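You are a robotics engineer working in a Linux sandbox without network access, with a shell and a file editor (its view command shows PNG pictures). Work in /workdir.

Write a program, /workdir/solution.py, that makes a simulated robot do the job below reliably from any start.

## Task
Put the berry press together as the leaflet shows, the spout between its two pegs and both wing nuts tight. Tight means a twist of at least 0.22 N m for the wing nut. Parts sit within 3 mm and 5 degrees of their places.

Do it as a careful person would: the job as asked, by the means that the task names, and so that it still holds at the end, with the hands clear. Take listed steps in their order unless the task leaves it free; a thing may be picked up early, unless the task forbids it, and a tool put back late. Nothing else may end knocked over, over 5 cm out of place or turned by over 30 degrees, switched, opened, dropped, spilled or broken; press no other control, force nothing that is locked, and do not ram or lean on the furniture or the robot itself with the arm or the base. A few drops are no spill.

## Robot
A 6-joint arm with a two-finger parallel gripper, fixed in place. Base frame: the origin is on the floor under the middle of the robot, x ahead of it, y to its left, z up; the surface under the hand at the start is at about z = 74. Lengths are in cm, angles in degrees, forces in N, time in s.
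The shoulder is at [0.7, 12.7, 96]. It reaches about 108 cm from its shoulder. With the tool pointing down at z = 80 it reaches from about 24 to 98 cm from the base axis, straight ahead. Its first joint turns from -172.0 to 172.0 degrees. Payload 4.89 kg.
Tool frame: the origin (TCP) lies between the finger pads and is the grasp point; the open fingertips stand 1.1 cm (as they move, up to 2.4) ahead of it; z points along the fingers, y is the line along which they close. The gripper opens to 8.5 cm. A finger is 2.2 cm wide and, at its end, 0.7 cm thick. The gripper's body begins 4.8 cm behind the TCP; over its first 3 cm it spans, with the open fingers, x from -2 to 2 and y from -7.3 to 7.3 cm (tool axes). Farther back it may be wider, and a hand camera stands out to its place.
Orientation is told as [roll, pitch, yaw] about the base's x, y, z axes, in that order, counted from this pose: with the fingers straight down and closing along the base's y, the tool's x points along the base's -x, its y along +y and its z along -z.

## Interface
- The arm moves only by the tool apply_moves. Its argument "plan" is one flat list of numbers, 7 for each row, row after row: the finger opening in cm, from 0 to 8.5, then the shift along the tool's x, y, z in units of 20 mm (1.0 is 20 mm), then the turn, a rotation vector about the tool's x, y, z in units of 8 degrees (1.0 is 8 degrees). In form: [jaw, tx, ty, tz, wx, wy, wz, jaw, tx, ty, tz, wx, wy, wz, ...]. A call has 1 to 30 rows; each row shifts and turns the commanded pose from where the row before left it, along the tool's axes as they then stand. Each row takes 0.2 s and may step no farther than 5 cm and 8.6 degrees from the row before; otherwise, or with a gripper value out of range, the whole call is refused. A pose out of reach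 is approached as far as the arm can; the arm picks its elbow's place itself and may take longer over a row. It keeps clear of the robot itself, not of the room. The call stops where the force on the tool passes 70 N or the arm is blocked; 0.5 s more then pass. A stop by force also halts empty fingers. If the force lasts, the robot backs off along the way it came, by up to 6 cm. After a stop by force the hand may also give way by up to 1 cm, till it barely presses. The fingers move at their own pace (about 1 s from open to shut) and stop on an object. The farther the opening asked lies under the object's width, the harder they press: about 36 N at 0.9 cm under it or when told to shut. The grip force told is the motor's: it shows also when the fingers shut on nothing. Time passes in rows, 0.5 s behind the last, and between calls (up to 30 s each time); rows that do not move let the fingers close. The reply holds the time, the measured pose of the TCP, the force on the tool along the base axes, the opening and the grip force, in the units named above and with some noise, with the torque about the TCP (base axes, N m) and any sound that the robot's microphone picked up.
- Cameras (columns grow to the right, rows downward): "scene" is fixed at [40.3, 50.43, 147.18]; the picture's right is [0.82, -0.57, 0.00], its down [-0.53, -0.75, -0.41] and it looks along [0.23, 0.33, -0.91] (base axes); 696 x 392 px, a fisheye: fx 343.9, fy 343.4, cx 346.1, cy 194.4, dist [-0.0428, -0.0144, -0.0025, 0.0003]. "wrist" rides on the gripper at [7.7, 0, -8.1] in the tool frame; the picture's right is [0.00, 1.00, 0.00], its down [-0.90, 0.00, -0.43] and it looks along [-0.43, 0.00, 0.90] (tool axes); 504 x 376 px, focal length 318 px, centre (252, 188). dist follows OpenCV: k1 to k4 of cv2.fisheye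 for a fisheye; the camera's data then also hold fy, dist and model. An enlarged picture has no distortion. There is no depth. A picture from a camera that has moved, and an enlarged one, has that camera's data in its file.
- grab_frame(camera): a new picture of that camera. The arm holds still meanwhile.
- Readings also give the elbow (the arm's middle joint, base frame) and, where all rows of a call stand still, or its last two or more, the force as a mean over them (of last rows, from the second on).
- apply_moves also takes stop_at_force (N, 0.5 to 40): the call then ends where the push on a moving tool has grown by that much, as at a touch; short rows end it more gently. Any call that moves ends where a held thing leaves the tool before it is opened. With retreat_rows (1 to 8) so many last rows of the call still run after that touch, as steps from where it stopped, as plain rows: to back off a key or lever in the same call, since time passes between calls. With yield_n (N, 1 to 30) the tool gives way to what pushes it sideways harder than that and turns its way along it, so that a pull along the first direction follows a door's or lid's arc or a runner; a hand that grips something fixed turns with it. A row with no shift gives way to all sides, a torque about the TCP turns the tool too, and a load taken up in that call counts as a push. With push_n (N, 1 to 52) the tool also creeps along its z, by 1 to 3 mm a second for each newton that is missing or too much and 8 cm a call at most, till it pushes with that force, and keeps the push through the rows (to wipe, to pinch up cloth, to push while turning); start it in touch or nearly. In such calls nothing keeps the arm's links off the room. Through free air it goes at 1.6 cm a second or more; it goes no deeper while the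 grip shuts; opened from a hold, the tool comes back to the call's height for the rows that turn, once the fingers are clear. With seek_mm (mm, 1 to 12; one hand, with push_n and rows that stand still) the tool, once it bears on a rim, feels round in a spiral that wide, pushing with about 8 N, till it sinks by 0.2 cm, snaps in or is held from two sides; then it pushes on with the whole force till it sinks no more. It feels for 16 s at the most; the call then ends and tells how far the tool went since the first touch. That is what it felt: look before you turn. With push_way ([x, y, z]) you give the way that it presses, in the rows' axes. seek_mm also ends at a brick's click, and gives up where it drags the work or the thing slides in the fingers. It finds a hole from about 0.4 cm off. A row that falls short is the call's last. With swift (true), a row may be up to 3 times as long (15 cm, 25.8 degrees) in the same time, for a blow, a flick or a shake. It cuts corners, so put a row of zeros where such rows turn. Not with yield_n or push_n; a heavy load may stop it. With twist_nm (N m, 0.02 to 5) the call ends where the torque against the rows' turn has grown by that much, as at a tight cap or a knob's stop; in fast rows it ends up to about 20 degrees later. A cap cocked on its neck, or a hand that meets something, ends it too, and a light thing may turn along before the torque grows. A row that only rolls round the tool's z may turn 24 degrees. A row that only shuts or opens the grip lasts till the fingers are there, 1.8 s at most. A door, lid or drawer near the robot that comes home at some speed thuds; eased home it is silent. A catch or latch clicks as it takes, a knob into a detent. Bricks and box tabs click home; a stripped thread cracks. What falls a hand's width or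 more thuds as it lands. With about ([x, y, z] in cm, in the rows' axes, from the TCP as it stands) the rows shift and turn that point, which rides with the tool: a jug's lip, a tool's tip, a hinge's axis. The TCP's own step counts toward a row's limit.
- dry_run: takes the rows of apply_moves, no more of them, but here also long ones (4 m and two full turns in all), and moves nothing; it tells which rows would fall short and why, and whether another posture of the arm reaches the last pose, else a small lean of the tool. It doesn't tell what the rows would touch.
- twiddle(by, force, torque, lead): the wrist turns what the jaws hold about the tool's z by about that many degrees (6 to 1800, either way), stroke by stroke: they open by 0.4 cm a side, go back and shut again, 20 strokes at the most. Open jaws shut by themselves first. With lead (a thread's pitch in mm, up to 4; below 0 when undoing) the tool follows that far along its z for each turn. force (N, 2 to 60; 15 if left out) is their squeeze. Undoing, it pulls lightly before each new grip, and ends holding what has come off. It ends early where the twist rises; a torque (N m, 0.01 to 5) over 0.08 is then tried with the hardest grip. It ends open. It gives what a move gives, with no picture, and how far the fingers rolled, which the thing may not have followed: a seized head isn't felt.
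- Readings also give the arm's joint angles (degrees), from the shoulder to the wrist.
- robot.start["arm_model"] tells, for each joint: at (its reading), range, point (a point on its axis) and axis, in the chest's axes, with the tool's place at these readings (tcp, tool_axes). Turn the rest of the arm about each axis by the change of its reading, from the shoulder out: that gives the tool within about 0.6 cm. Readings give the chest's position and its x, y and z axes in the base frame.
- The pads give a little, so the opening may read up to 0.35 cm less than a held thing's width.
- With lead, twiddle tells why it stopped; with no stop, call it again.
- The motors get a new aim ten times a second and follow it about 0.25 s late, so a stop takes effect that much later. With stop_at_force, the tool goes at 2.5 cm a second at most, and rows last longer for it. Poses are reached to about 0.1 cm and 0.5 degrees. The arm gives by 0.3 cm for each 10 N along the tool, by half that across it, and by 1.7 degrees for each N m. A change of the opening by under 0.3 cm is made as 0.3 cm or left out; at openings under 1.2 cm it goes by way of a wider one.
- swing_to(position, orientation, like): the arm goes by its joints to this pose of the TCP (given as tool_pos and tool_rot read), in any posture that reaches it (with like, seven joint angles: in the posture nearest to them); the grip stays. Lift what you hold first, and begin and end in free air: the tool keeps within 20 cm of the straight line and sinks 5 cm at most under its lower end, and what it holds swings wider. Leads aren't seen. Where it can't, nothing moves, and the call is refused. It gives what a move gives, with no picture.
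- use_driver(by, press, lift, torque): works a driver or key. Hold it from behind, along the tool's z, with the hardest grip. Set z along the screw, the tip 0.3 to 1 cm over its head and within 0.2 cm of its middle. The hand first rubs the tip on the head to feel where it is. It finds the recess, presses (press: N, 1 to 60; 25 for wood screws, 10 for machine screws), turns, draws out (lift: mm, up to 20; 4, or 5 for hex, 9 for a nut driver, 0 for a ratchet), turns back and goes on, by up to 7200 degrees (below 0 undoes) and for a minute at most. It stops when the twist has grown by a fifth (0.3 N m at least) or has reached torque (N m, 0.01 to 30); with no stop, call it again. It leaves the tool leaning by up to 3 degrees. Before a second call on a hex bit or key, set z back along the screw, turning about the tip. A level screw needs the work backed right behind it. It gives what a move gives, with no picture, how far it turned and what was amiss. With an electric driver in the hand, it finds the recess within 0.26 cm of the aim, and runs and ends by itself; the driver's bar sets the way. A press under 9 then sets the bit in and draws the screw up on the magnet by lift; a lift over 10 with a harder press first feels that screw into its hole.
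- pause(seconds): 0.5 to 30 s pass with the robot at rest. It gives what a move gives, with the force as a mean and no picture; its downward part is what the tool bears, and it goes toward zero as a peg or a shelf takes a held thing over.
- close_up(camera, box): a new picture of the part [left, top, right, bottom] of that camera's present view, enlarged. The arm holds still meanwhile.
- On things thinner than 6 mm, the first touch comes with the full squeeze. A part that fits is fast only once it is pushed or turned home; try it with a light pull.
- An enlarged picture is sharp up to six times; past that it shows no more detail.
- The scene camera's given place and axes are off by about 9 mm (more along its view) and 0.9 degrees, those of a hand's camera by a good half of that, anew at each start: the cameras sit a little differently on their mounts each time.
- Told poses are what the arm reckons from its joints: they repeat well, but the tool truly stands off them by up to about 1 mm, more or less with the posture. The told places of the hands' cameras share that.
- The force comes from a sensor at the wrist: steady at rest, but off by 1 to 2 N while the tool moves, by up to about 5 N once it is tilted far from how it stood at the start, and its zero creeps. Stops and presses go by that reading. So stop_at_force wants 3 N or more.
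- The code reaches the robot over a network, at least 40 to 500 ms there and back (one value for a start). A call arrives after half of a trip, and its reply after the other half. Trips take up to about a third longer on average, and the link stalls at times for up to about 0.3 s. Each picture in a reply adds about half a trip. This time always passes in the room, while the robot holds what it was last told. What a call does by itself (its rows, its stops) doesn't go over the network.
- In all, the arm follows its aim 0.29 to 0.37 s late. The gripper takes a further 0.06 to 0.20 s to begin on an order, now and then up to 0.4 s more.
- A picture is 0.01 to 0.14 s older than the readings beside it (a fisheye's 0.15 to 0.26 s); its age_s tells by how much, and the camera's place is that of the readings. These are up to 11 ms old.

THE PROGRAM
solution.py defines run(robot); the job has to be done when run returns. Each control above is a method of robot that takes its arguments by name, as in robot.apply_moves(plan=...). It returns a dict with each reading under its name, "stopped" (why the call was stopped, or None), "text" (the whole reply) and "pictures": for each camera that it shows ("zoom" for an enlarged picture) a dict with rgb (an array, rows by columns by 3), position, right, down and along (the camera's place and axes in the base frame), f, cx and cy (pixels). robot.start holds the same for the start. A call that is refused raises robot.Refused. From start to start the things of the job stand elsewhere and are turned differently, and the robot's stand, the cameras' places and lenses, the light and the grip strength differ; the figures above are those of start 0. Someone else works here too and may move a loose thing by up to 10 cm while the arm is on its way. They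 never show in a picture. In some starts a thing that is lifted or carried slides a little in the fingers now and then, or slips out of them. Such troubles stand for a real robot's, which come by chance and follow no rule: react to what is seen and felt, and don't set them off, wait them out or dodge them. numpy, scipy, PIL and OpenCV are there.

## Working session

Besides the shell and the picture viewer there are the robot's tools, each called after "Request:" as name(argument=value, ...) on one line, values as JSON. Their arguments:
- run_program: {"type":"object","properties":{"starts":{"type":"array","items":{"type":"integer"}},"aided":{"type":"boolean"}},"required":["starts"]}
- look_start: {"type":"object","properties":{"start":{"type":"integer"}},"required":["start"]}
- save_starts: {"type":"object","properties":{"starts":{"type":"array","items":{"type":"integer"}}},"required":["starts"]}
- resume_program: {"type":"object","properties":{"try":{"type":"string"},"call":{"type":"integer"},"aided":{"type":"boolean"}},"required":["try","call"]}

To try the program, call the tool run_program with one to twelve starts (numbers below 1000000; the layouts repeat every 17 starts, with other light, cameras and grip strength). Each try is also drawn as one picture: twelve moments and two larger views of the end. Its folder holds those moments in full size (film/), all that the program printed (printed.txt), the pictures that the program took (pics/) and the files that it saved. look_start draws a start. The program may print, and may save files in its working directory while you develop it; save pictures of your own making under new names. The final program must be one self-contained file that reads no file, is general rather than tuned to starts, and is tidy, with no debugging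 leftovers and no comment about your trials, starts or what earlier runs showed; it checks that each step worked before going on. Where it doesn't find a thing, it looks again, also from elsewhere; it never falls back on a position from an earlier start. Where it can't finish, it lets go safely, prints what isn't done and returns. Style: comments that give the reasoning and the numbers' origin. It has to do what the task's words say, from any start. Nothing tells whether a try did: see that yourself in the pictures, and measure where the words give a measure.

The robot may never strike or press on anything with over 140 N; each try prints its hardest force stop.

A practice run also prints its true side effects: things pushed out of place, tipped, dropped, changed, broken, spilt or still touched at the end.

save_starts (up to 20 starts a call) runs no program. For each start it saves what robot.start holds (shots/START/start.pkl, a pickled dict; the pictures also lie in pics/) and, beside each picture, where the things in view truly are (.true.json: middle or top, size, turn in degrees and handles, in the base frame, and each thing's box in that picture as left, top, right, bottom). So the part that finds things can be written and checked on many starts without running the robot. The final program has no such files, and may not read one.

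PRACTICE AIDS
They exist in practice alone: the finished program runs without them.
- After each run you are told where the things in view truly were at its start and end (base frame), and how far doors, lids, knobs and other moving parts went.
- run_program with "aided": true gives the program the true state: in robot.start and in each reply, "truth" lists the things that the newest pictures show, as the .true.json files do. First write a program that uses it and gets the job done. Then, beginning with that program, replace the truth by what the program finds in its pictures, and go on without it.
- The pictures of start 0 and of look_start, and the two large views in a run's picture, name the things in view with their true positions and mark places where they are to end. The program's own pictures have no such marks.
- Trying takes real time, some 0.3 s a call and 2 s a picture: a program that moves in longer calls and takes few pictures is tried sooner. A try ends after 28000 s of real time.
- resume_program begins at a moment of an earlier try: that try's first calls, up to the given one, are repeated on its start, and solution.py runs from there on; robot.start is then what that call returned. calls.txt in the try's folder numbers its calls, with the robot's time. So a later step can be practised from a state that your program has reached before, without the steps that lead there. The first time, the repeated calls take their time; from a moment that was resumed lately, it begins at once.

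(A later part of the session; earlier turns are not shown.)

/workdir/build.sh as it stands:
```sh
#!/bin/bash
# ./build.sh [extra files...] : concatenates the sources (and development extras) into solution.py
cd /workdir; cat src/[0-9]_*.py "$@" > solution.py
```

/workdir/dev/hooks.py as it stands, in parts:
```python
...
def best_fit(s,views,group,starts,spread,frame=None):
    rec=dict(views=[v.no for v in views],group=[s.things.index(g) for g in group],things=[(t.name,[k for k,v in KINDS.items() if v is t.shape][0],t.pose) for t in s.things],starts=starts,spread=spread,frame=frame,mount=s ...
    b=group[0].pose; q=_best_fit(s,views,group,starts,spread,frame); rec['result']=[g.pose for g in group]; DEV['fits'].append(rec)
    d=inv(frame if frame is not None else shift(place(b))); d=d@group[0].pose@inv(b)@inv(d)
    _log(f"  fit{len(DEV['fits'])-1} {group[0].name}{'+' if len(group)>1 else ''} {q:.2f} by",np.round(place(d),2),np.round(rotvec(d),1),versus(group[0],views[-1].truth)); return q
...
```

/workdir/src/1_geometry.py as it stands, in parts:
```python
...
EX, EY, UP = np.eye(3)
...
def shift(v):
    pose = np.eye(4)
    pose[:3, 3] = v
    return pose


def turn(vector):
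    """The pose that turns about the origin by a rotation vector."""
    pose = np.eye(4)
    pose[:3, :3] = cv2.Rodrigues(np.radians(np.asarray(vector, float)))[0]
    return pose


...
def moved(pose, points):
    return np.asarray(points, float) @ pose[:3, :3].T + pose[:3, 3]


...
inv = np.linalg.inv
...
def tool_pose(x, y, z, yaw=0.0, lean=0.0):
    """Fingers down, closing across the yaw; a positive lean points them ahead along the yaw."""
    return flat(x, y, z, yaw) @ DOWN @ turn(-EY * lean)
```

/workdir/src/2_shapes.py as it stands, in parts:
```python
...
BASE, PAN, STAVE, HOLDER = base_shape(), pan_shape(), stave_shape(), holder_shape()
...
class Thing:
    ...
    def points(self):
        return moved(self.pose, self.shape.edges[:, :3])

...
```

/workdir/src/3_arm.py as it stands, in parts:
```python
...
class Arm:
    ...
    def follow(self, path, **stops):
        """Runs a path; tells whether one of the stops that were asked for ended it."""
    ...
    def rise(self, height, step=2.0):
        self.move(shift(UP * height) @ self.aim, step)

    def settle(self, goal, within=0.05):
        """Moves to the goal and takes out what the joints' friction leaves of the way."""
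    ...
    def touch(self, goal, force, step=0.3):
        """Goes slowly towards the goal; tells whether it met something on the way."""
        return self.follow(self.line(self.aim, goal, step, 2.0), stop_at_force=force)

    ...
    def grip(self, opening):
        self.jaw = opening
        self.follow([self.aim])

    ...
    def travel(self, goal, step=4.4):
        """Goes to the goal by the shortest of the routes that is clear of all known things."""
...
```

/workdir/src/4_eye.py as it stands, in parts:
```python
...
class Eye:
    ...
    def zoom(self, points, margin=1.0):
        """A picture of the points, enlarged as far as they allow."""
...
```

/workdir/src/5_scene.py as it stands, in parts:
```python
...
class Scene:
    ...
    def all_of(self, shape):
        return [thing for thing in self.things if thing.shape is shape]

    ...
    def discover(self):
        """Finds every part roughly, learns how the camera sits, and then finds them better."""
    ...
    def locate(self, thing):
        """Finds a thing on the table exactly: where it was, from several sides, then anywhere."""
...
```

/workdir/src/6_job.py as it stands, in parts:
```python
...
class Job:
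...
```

View /workdir/tmp/m.png

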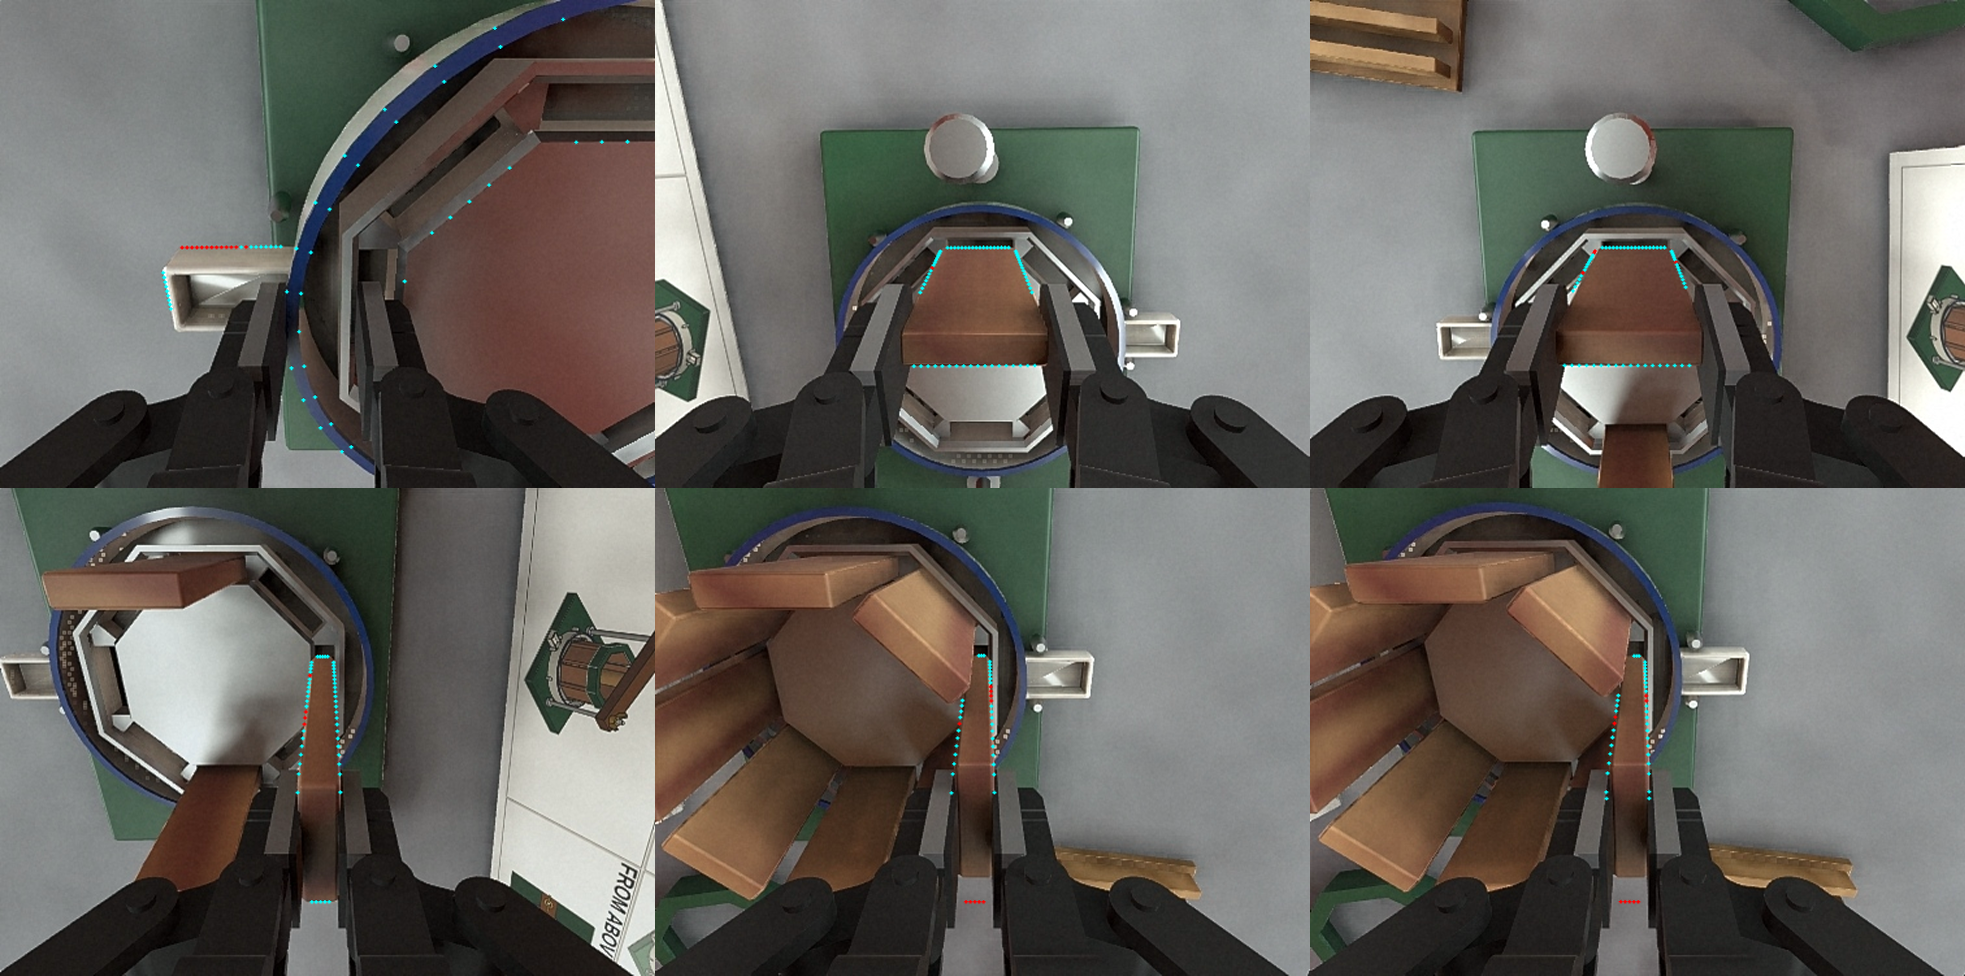

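```bash
cd /workdir
cat > dev/exp.py <<'E'
def exp(s):
    arm,scene=s.arm,s.scene; scene.discover(); pan=scene.all_of(PAN)[0]
    def st(tag):
        t=[t for t in arm.robot.grab_frame(camera='wrist')['truth'] if t['name']=='juice pan']; r=arm.reading
        print('EXP',tag,'z',r['tool_pos'][2],'gap',r['finger_gap'],r['grasp_force'],r['ft_force'],[(t['centre'][2],t['tilt']) for t in t])
    for a,side,r0,jaw in ((270,0,7.43,2.4),(225,0,7.43,2.4),(225,8,7.4,2.5),(270,8,7.4,2.5),(225,14,7.35,2.5)):
        scene.locate(pan)
        def pose(z): return pan.pose@turn(UP*a)@shift([r0,0,z])@turn(EY*side)@tool_pose(0,0,0,90)@shift(-UP*2.43)
        arm.travel(pose(7)); arm.grip(jaw); s.eye.best_fit([s.eye.zoom(pan.points())],[pan],[pan.pose],(.5,.5,0,0,0,3))
        arm.settle(pose(3.3)); arm.touch(pose(0.6),6,.15)
        print('EXP ---',a,side,'tip',np.round(moved(inv(pan.pose@turn(UP*a))@arm.pose,UP*2.43),2)); st('down')
        arm.grip(0); st('grip'); z=arm.aim
        arm.rise(2.5,.7); st('lift'); arm.robot.pause(seconds=10); st('10s')
        for amp in (1,2,3):
            if arm.gap<1.5: break
            arm.follow([shift(UP*h)@arm.aim for h in (amp,0,amp,0,amp,0,amp,0,0)]); st(f'shake {amp}')
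        arm.touch(z,5); arm.grip(jaw); arm.rise(4); st('off')
Job.run=exp
E
./build.sh dev/hooks.py dev/exp.py
```

```text
(no output)
```

Request:
run_program(starts=[1], aided=true)

```text
start 1: the program ran to its end; ended at 268 s after 168 calls; force stops 0; side effects: none; picture: runs/043_start1/film.png
truly, at the start (base frame, cm): juice pan middle [56.1, -51.0, 75.4], turned -91.0 degrees; press stave middle [54.8, 9.1, 80.3], turned -31.0 degrees; press stave middle [52.3, 4.8, 80.3], turned -31.0 degrees; press stave middle [49.7, 0.5, 80.3], turned -31.0 degrees; press stave middle [47.2, -3.8, 80.3], turned -31.0 degrees; press stave middle [60.7, 5.7, 80.3], turned -31.0 degrees; press stave middle [58.1, 1.4, 80.3], turned -31.0 degrees; press stave middle [55.6, -2.9, 80.3], turned -31.0 degrees; press stave middle [53.0, -7.2, 80.3], turned -31.0 degrees; basket hoop middle [82.9, -2.0, 75.1], turned -20.0 degrees; press ram middle [83.8, 15.7, 80.0], turned 17.0 degrees; press beam middle [60.8, -63.8, 75.1], turned 2.0 degrees; wing nut middle [52.1, -75.9, 75.2], turned 32.0 degrees; stave holder middle [53.9, 1.0, 75.4], turned -121.0 degrees
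truly, at the end (base frame, cm): juice pan middle [55.9, -50.7, 75.4], turned -90.0 degrees; press stave middle [54.8, 9.1, 80.3], turned -31.0 degrees; press stave middle [52.3, 4.8, 80.3], turned -31.0 degrees; press stave middle [49.7, 0.5, 80.3], turned -31.0 degrees; press stave middle [47.2, -3.8, 80.3], turned -31.0 degrees; press stave middle [60.7, 5.7, 80.3], turned -31.0 degrees; press stave middle [58.1, 1.4, 80.3], turned -31.0 degrees; press stave middle [55.6, -2.9, 80.3], turned -31.0 degrees; press stave middle [53.0, -7.2, 80.3], turned -31.0 degrees; basket hoop middle [82.9, -2.0, 75.1], turned -20.0 degrees; press ram middle [83.8, 15.7, 80.0], turned 17.0 degrees; press beam middle [60.8, -63.8, 75.1], turned 2.0 degrees; wing nut middle [52.1, -75.9, 75.2], turned 32.0 degrees; berry press base middle [59.7, -28.5, 84.8], turned -89.0 degrees
[0.03 0.06 0.  ] [ 0.   0.  -1.1] err(0.06,0.08,0.02 w-1.2 t0.0/0)
[125 196s v26]    > stopped in row 19: the force on the tool changed by as much as was asked; the commanded pose now lies on the row's line, as far along as the tool got [52.41, -45.31, 77.48] [0.4, -1.0, 1.0] 0.05 2.52
EXP --- 225 8 tip [7.36 0.02 1.07]
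EXP down z 77.48 gap 2.52 0.6 [0.4, -1.0, 1.0] [(75.4, 0)]
EXP grip z 77.51 gap 2.12 31.6 [1.3, -1.2, 2.6] [(75.4, 0)]
EXP lift z 79.97 gap 2.12 31.6 [-0.2, -0.4, -4.3] [(77.9, 1)]
EXP 10s z 79.97 gap 2.12 31.6 [-0.2, -0.4, -4.3] [(77.9, 1)]
EXP shake 1 z 79.97 gap 2.12 31.8 [0.2, -0.6, -3.8] [(77.9, 1)]
EXP shake 2 z 79.96 gap 2.12 31.8 [-0.2, -0.4, -3.7] [(77.9, 1)]
EXP shake 3 z 79.96 gap 2.12 31.8 [0.0, -0.3, -4.0] [(77.9, 1)]
EXP off z 81.49 gap 2.48 0.0 [0.1, -0.4, -0.1] [(75.4, 0)]
[142 228s v26] locate pan
[147 235s v28]   fit14 pan 0.83 by [-0.24  0.11  0.  ] [  0.    0.  -75.8] err(-0.08,-0.07,0.02 w0.2 t0.0/0)
[151 241s v29]   fit15 pan 0.76 by [0.03 0.07 0.  ] [0.  0.  0.3] err(-0.05,-0.00,0.02 w0.5 t0.0/0)
[156 246s v29]    > stopped in row 16: the force on the tool changed by as much as was asked; the commanded pose now lies on the row's line, as far along as the tool got [49.92, -50.68, 78.01] [-0.4, -0.4, 1.0] 0.02 2.48
EXP --- 270 8 tip [ 7.4  -0.07  1.6 ]
EXP down z 78.01 gap 2.48 0.1 [-0.4, -0.4, 1.0] [(75.4, 0)]
EXP grip z 78.06 gap 2.08 31.0 [-0.4, 0.7, 2.3] [(75.4, 0)]
EXP lift z 80.52 gap 2.04 31.3 [-0.7, 0.2, -3.2] [(76.9, 9)]
EXP 10s z 80.52 gap 2.04 31.3 [-0.7, 0.2, -3.2] [(76.9, 9)]
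EXP shake 1 z 80.52 gap 1.92 26.9 [-0.3, 0.0, -2.5] [(76.7, 8)]
[166 266s v29]    > stopped in row 3: the held thing left the tool; the commanded pose is now the measured one [49.97, -50.75, 81.58] [-0.2, -0.3, 0.1] -0.01 0.0
CRASH Traceback (most recent call last):
  File "solution.py", line 1496, in run
    try: _run(_Robot(robot))
         ~~~~^^^^^^^^^^^^^^^
  File "solution.py", line 1420, in run
    Job(robot).run()
    ~~~~~~~~~~~~~~^^
  File "solution.py", line 1518, in exp
    arm.follow([shift(UP*h)@arm.aim for h in (amp,0,amp,0,amp,0,amp,0,0)]); st(f'shake {amp}')
    ~~~~~~~~~~^^^^^^^^^^^^^^^^^^^^^^^^^^^^^^^^^^^^^^^^^^^^^^^^^^^^^^^^^^^^
  File "solution.py", line 494, in follow
    raise Setback(f"the arm stopped short ({reading['stopped'] or 'out of reach'})")
<run_path>.Setback: the arm stopped short (stopped in row 3: the held thing left the tool; the commanded pose is now the measured one)

[166 267s v29] TRUE 
cpu 21s
```

```bash
cd /workdir; grep "EXP\|CRASH\|Setback" runs/043_start1/printed.txt | cut -c1-150
```

```text
EXP --- 270 0 tip [ 7.39 -0.01  1.37]
EXP down z 77.8 gap 2.36 0.1 [0.4, 0.3, 0.5] [(75.4, 0)]
EXP grip z 77.82 gap 2.04 32.2 [1.6, 0.2, 0.5] [(75.4, 0)]
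EXP lift z 80.26 gap 2.04 31.9 [0.2, 0.2, -4.2] [(77.6, 2)]
EXP 10s z 80.26 gap 2.04 31.9 [0.2, 0.2, -4.2] [(77.6, 2)]
EXP shake 1 z 80.29 gap 2.04 31.7 [0.3, -0.1, -3.9] [(77.6, 2)]
EXP shake 2 z 80.27 gap 2.04 31.5 [0.2, 0.0, -4.0] [(77.6, 3)]
EXP shake 3 z 80.29 gap 2.04 32.1 [0.6, 0.0, -4.3] [(77.5, 3)]
EXP off z 81.74 gap 2.4 0.0 [0.3, 0.2, 0.0] [(75.4, 0)]
EXP --- 225 0 tip [ 7.36 -0.18  3.29]
EXP down z 79.72 gap 2.36 0.1 [0.1, -0.3, 0.3] [(75.4, 0)]
EXP grip z 79.8 gap 0.0 25.1 [-0.7, -0.7, 0.1] [(75.4, 0)]
EXP lift z 82.31 gap 0.0 25.7 [-2.2, -2.1, -1.7] [(75.4, 0)]
EXP 10s z 82.31 gap 0.0 25.7 [-2.2, -2.1, -1.7] [(75.4, 0)]
EXP off z 85.8 gap 2.4 0.1 [0.2, 0.0, 0.0] [(75.4, 0)]
EXP --- 225 8 tip [7.36 0.02 1.07]
EXP down z 77.48 gap 2.52 0.6 [0.4, -1.0, 1.0] [(75.4, 0)]
EXP grip z 77.51 gap 2.12 31.6 [1.3, -1.2, 2.6] [(75.4, 0)]
EXP lift z 79.97 gap 2.12 31.6 [-0.2, -0.4, -4.3] [(77.9, 1)]
EXP 10s z 79.97 gap 2.12 31.6 [-0.2, -0.4, -4.3] [(77.9, 1)]
EXP shake 1 z 79.97 gap 2.12 31.8 [0.2, -0.6, -3.8] [(77.9, 1)]
EXP shake 2 z 79.96 gap 2.12 31.8 [-0.2, -0.4, -3.7] [(77.9, 1)]
EXP shake 3 z 79.96 gap 2.12 31.8 [0.0, -0.3, -4.0] [(77.9, 1)]
EXP off z 81.49 gap 2.48 0.0 [0.1, -0.4, -0.1] [(75.4, 0)]
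EXP --- 270 8 tip [ 7.4  -0.07  1.6 ]
EXP down z 78.01 gap 2.48 0.1 [-0.4, -0.4, 1.0] [(75.4, 0)]
EXP grip z 78.06 gap 2.08 31.0 [-0.4, 0.7, 2.3] [(75.4, 0)]
EXP lift z 80.52 gap 2.04 31.3 [-0.7, 0.2, -3.2] [(76.9, 9)]
EXP 10s z 80.52 gap 2.04 31.3 [-0.7, 0.2, -3.2] [(76.9, 9)]
EXP shake 1 z 80.52 gap 1.92 26.9 [-0.3, 0.0, -2.5] [(76.7, 8)]
CRASH Traceback (most recent call last):
    raise Setback(f"the arm stopped short ({reading['stopped'] or 'out of reach'})")
<run_path>.Setback: the arm stopped short (stopped in row 3: the held thing left the tool; the commanded pose is now the measured one)
```

```bash
cd /workdir && cat build.sh && wc -l src/*.py dev/*.py && cat src/1_geometry.py src/2_shapes.py
```

```text
#!/bin/bash
# ./build.sh [extra files...] : concatenates the sources (and development extras) into solution.py
cd /workdir; cat src/[0-9]_*.py "$@" > solution.py
  105 src/1_geometry.py
  236 src/2_shapes.py
  291 src/3_arm.py
  296 src/4_eye.py
  184 src/5_scene.py
  308 src/6_job.py
   43 dev/collect.py
   18 dev/exp.py
   82 dev/hooks.py
 1563 total
"""Puts the berry press together: pan, eight staves, hoop, ram, beam and two wing nuts.

Lengths are in cm, angles in degrees, and poses are 4 x 4 matrices in the robot's base frame.
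Everything is found with the wrist camera: first roughly by colour, then to a few tenths of a
millimetre by fitting the edges of the parts' known shapes to the pictures.
"""
from itertools import product

import cv2
import numpy as np
from scipy.ndimage import gaussian_filter1d, maximum_filter1d

TABLE = 74.0                                  # height of the work surface, as the task gives it
EX, EY, UP = np.eye(3)


class Setback(Exception):
    """A step went wrong in a way that another attempt may mend."""


class NoWay(Setback):
    """A move was not begun, since the arm has no clear way."""


# ---------------------------------------------------------------------------------------------
# Poses
# ---------------------------------------------------------------------------------------------

def norm(v):
    return np.linalg.norm(v, axis=-1)


def unit(v):
    return v / np.maximum(norm(v), 1e-9)[..., None]


def wrap(angle, period=360.0):
    return (angle + period / 2) % period - period / 2


def along(angle):
    """The level unit vector at that bearing."""
    return np.array([np.cos(np.radians(angle)), np.sin(np.radians(angle)), 0.0])


def bearing(v):
    return np.degrees(np.arctan2(v[1], v[0]))


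def shift(v):
    pose = np.eye(4)
    pose[:3, 3] = v
    return pose


def turn(vector):
    """The pose that turns about the origin by a rotation vector."""
    pose = np.eye(4)
    pose[:3, :3] = cv2.Rodrigues(np.radians(np.asarray(vector, float)))[0]
    return pose


def rotvec(pose):
    """The rotation vector of a pose; exact for small turns too."""
    r = pose[:3, :3]
    axis = np.array([r[2, 1] - r[1, 2], r[0, 2] - r[2, 0], r[1, 0] - r[0, 1]]) / 2
    if norm(axis) < 1e-6 and np.trace(r) < 0:
        return np.degrees(cv2.Rodrigues(r)[0].ravel())
    return unit(axis) * np.degrees(np.arctan2(norm(axis), (np.trace(r) - 1) / 2))


def flat(x, y, z, yaw=0.0):
    return shift([x, y, z]) @ turn(UP * yaw)


def place(pose):
    return pose[:3, 3]


def yaw_of(pose):
    return bearing(pose[:3, 0])


def tilt_of(pose):
    return np.degrees(np.arccos(np.clip(pose[2, 2], -1, 1)))


def moved(pose, points):
    return np.asarray(points, float) @ pose[:3, :3].T + pose[:3, 3]


def at(point, pose):
    """The same orientation at another place."""
    return shift(point - place(pose)) @ pose


inv = np.linalg.inv
DOWN = np.diag([-1.0, 1.0, -1.0, 1.0])        # the tool at zero roll, pitch and yaw


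def tool_pose(x, y, z, yaw=0.0, lean=0.0):
    """Fingers down, closing across the yaw; a positive lean points them ahead along the yaw."""
    return flat(x, y, z, yaw) @ DOWN @ turn(-EY * lean)


# ---------------------------------------------------------------------------------------------
# Shapes. All sizes were measured on the parts, from many pictures, to about 0.2 mm.
# Each shape has its origin in the middle of its foot.
# ---------------------------------------------------------------------------------------------

PLATE_TOP = 2.6
ROD_X, ROD_TOP = 10.4, 21.6
PEGS = [(s * x, y) for s in (1, -1) for x, y in ((6.15, 6.15), (7.12, -4.99), (1.7, -8.94))]
POCKET_RADIUS, POCKET_FLOOR = 5.7, 0.4
STAVE_LENGTH = 11.0
HOLDER_SLOTS = [flat(x, y, 0.8, 90) for x in (-7.5, -2.5, 2.5, 7.5) for y in (-3.4, 3.4)]
HOOP_SEAT = 9.0                               # the hoop's foot over the staves' feet
RAM_SEAT, RAM_HEIGHT = 2.24, 12.0             # the ram stands on the pan's middle plate
BEAM_HEIGHT = 2.2
WING = [(1.05, 0.29), (2.055, 0.66), (2.474, 2.075), (1.784, 2.45), (0.9, 1.35)]


def polygon(sides, apothem, x=0.0, y=0.0):
    """Corners of a regular polygon that has a flat towards +x."""
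    radius = apothem / np.cos(np.pi / sides)
    return [[x, y] + radius * along((k + 0.5) * 360 / sides)[:2] for k in range(sides)]


def rectangle(half_x, half_y, x=0.0, y=0.0):
    return [(x + half_x * i, y + half_y * j) for i, j in ((1, -1), (1, 1), (-1, 1), (-1, -1))]


class Shape:
    """A part as convex solids (for collisions and hidden lines) and as points on its edges.

    An edge point is a row of: place, direction, the normals of the two faces that meet there,
    the radius by which the edge is rounded, and whether it shows when both faces are seen.
    A point with no faces lies on the axis of a rod and stands for one side of its outline.
    """

    def __init__(self):
        self.solids, self.corners, self.edges = [], [], np.zeros((0, 14))

    def solid(self, outline, low, high, pose=np.eye(4)):
        outline = np.array(outline, float)
        sides = unit(np.roll(outline, -1, 0) - outline)
        normals = np.vstack([np.c_[sides[:, 1], -sides[:, 0], 0 * sides[:, 0]], UP, -UP])
        offsets = np.r_[(normals[:-2, :2] * outline).sum(1), high, -low]
        self.solids.append(np.c_[normals, -offsets] @ inv(pose))
        self.corners.append(moved(pose, [(*p, z) for z in (low, high) for p in outline]))

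    def line(self, a, b, face1, face2, radius=0.0, crease=False, spacing=0.7):
        a, b = np.array(a, float), np.array(b, float)
        count = max(2, round(norm(b - a) / spacing))
        rows = [[*(a + (b - a) * (k + 1) / (count + 1)), *unit(b - a), *face1, *face2, radius,
                 crease] for k in range(count)]
        self.edges = np.vstack([self.edges, rows])

    def circle(self, x, y, z, radius, up=1, out=1, crease=False, count=32):
        rows = [[*([x, y, z] + radius * e), *np.cross(UP, e), *(e * out), *(UP * up), 0, crease]
                for e in map(along, np.arange(count) * 360 / count)]
        self.edges = np.vstack([self.edges, rows])

    def rod(self, x, y, low, high, radius, spacing=1.0):
        for side in (1, -1):
            self.line([x, y, low], [x, y, high], 0 * UP, 0 * UP, side * radius, spacing=spacing)

    def octagon(self, z, apothem, up=1, out=1, crease=False, half=None):
        half = half or apothem * np.tan(np.pi / 8)
        for e in map(along, range(0, 360, 45)):
            middle, side = e * apothem + UP * z, np.cross(UP, e) * half
            self.line(middle - side, middle + side, e * out, UP * up, 0, crease)

    def box(self, middle, half, radius=0.0, crease=False, spacing=(0.8, 0.8, 0.8)):
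        self.solid(rectangle(*half[:2], *middle[:2]), middle[2] - half[2], middle[2] + half[2])
        for i, s, t in product(range(3), (1, -1), (1, -1)):
            way, face1, face2 = np.roll(np.eye(3), -i, 0) * [[1], [s], [t]]
            centre, reach = middle + (face1 + face2) * half, way * (half[i] - radius)
            self.line(centre - reach, centre + reach, face1, face2, radius, crease, spacing[i])


def base_shape():
    shape = Shape()
    shape.box([0, 0, PLATE_TOP / 2], [12.5, 9.5, PLATE_TOP / 2], 0.3)
    shape.edges = shape.edges[shape.edges[:, 2] > 0]     # its shadow blurs the plate's foot
    for x in (ROD_X, -ROD_X):
        shape.solid(polygon(8, 0.46, x), PLATE_TOP, ROD_TOP)
        shape.rod(x, 0, 4, 15.5, 0.5)
        shape.rod(x, 0, 16.5, ROD_TOP - 0.2, 0.5, spacing=0.6)
        shape.circle(x, 0, 3.43, 1.1, crease=True, count=14)
        shape.circle(x, 0, ROD_TOP, 0.4, crease=True, count=10)
    return shape


def pan_shape():
    """The spout points along -y; the pockets lie between the two octagons."""
    shape = Shape()
    shape.solid(polygon(24, 8.1), 0, 2.2)
    shape.solid(rectangle(1.2, 1.9, 0, -10), 0, 1.35)
    shape.circle(0, 0, 2.85, 8.22, crease=True, count=40)
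    shape.circle(0, 0, 2.85, 7.85, out=-1, crease=True, count=40)
    shape.octagon(2.62, 6.7)
    shape.octagon(2.24, 4.95, crease=True, half=1.8)
    for z, up in ((1.35, UP), (0, -UP)):
        shape.line([-1.2, -11.9, z], [1.2, -11.9, z], -EY, up, spacing=0.17)
        for side in (EX, -EX):                # dense, since only the spout tells the pan's turn
            shape.line(side * 1.2 + [0, -11.9, z], side * 1.2 + [0, -8.4, z], side, up,
                       spacing=0.17)
    return shape


def stave_shape():
    shape = Shape()
    shape.box([0, 0, STAVE_LENGTH / 2], [1.9, 0.5, STAVE_LENGTH / 2], 0.15,
              spacing=(0.2, 0.15, 0.5))
    return shape


def holder_shape():
    shape = Shape()
    shape.box([0, 0, 0.4], [9.5, 6.0, 0.4])
    shape.solid(rectangle(8.8, 5.8), 0.8, 2.8)
    return shape


def hoop_shape():
    shape = Shape()
    for yaw in range(0, 360, 45):
        wall = [(5.35, -2.216), (6.65, -2.755), (6.65, 2.755), (5.35, 2.216)]
        shape.solid(wall, 2.0, 2.3, turn(UP * yaw))
        shape.solid(rectangle(0.2, 2.6, 6.45), 0, 2.0, turn(UP * yaw))
    shape.octagon(2.3, 6.65)
    shape.octagon(0, 6.65, up=-1)
    shape.octagon(2.3, 5.35, out=-1)
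    shape.octagon(2.0, 5.35, up=-1, out=-1)
    return shape


def ram_shape():
    shape = Shape()
    shape.solid(polygon(24, 4.88), 0, 1.83)
    shape.solid(polygon(16, 1.57), 1.83, RAM_HEIGHT)
    shape.circle(0, 0, 1.83, 4.92, count=48)
    shape.circle(0, 0, 0, 4.92, up=-1, count=48)
    shape.circle(0, 0, RAM_HEIGHT, 1.6, crease=True, count=24)
    shape.rod(0, 0, 2.2, RAM_HEIGHT, 1.6, spacing=0.5)
    return shape


def beam_shape():
    shape = Shape()
    shape.box([0, 0, BEAM_HEIGHT / 2], [12.4, 1.8, BEAM_HEIGHT / 2], 0.1, spacing=(0.9, 0.25, 0.4))
    for x in (ROD_X, -ROD_X):
        shape.circle(x, 0, BEAM_HEIGHT, 0.57, out=-1, crease=True, count=20)
    return shape


def nut_shape():
    """The wings stand along x."""
    shape = Shape()
    shape.solid(polygon(16, 1.03), 0, 1.33)
    shape.circle(0, 0, 1.33, 1.05, crease=True, count=24)
    shape.circle(0, 0, 0, 1.05, up=-1, count=24)
    shape.circle(0, 0, 1.33, 0.55, out=-1, crease=True, count=16)
    shape.rod(0, 0, 0, 1.33, 1.05, spacing=0.3)
    for yaw in (0, 180):
        upright = turn(UP * yaw) @ turn(EX * 90)
        shape.solid(WING, -0.18, 0.18, upright)
        for a, b, side in ((WING[k], WING[k + 1], s) for k in range(4) for s in (1, -1)):
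            rim = unit(moved(upright, [b[1] - a[1], a[0] - b[0], 0]))
            shape.line(*moved(upright, [(*a, side * 0.18), (*b, side * 0.18)]), rim,
                       moved(upright, UP * side), crease=True, spacing=0.25)
    return shape


def leaflet_shape():
    """An A3 card that leans back on a prop; its printed side faces -y."""
    shape = Shape()
    shape.solid([(0, 0), (19.3, 0), (13.5, 26.5)], -21, 21, turn(UP * 90) @ turn(EX * 90))
    top = np.array([0, 13.5, 26.5])
    front = np.cross(EX, unit(top))
    for s, height in ((-1, 0), (1, 1)):
        shape.line(s * 21 * EX, s * 21 * EX + top, front, s * EX, crease=True, spacing=1.5)
        shape.line(top * height - 21 * EX, top * height + 21 * EX, front, s * unit(top),
                   crease=True, spacing=1.5)
    return shape


BASE, PAN, STAVE, HOLDER = base_shape(), pan_shape(), stave_shape(), holder_shape()
HOOP, RAM, BEAM, NUT = hoop_shape(), ram_shape(), beam_shape(), nut_shape()
LEAFLET = leaflet_shape()


class Thing:
    """One object in the room, at the pose where it is believed to be."""

    def __init__(self, name, shape, pose):
        self.name, self.shape, self.pose = name, shape, pose

    def points(self):
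        return moved(self.pose, self.shape.edges[:, :3])

    def middle(self):
        return (self.points().min(0) + self.points().max(0)) / 2

    def planes(self):
        back = inv(self.pose)
        return [solid @ back for solid in self.shape.solids]


def carry(group, pose):
    """Gives the first thing a new pose; the others keep their places on it."""
    step = pose @ inv(group[0].pose)
    for thing in group:
        thing.pose = step @ thing.pose


class Solids:
    """Many convex solids in one array, for quick tests of distance and of sight."""

    def __init__(self, solids):
        self.planes = np.vstack(solids)
        self.starts = np.cumsum([0] + [len(solid) for solid in solids[:-1]])

    def heights(self, points):
        return points @ self.planes[:, :3].T + self.planes[:, 3]

    def distance(self, points):
        """How far each point is from the nearest solid; it errs short off corners."""
        return np.maximum.reduceat(self.heights(points), self.starts, 1).min(1)

    def hide(self, points, eye, shrink):
        """Which points the solids, made smaller by shrink, hide from the eye."""
        here, there = self.heights(points) + shrink, self.heights(eye) + shrink
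        crossing = here / np.where(np.abs(here - there) < 1e-9, 1e-9, here - there)
        enter = np.where(here > 0, np.where(there > 0, 2, crossing), 0)
        leave = np.where((here <= 0) & (there > 0), crossing, 1)
        return (np.maximum.reduceat(enter, self.starts, 1)
                < np.minimum.reduceat(leave, self.starts, 1)).any(1)
```

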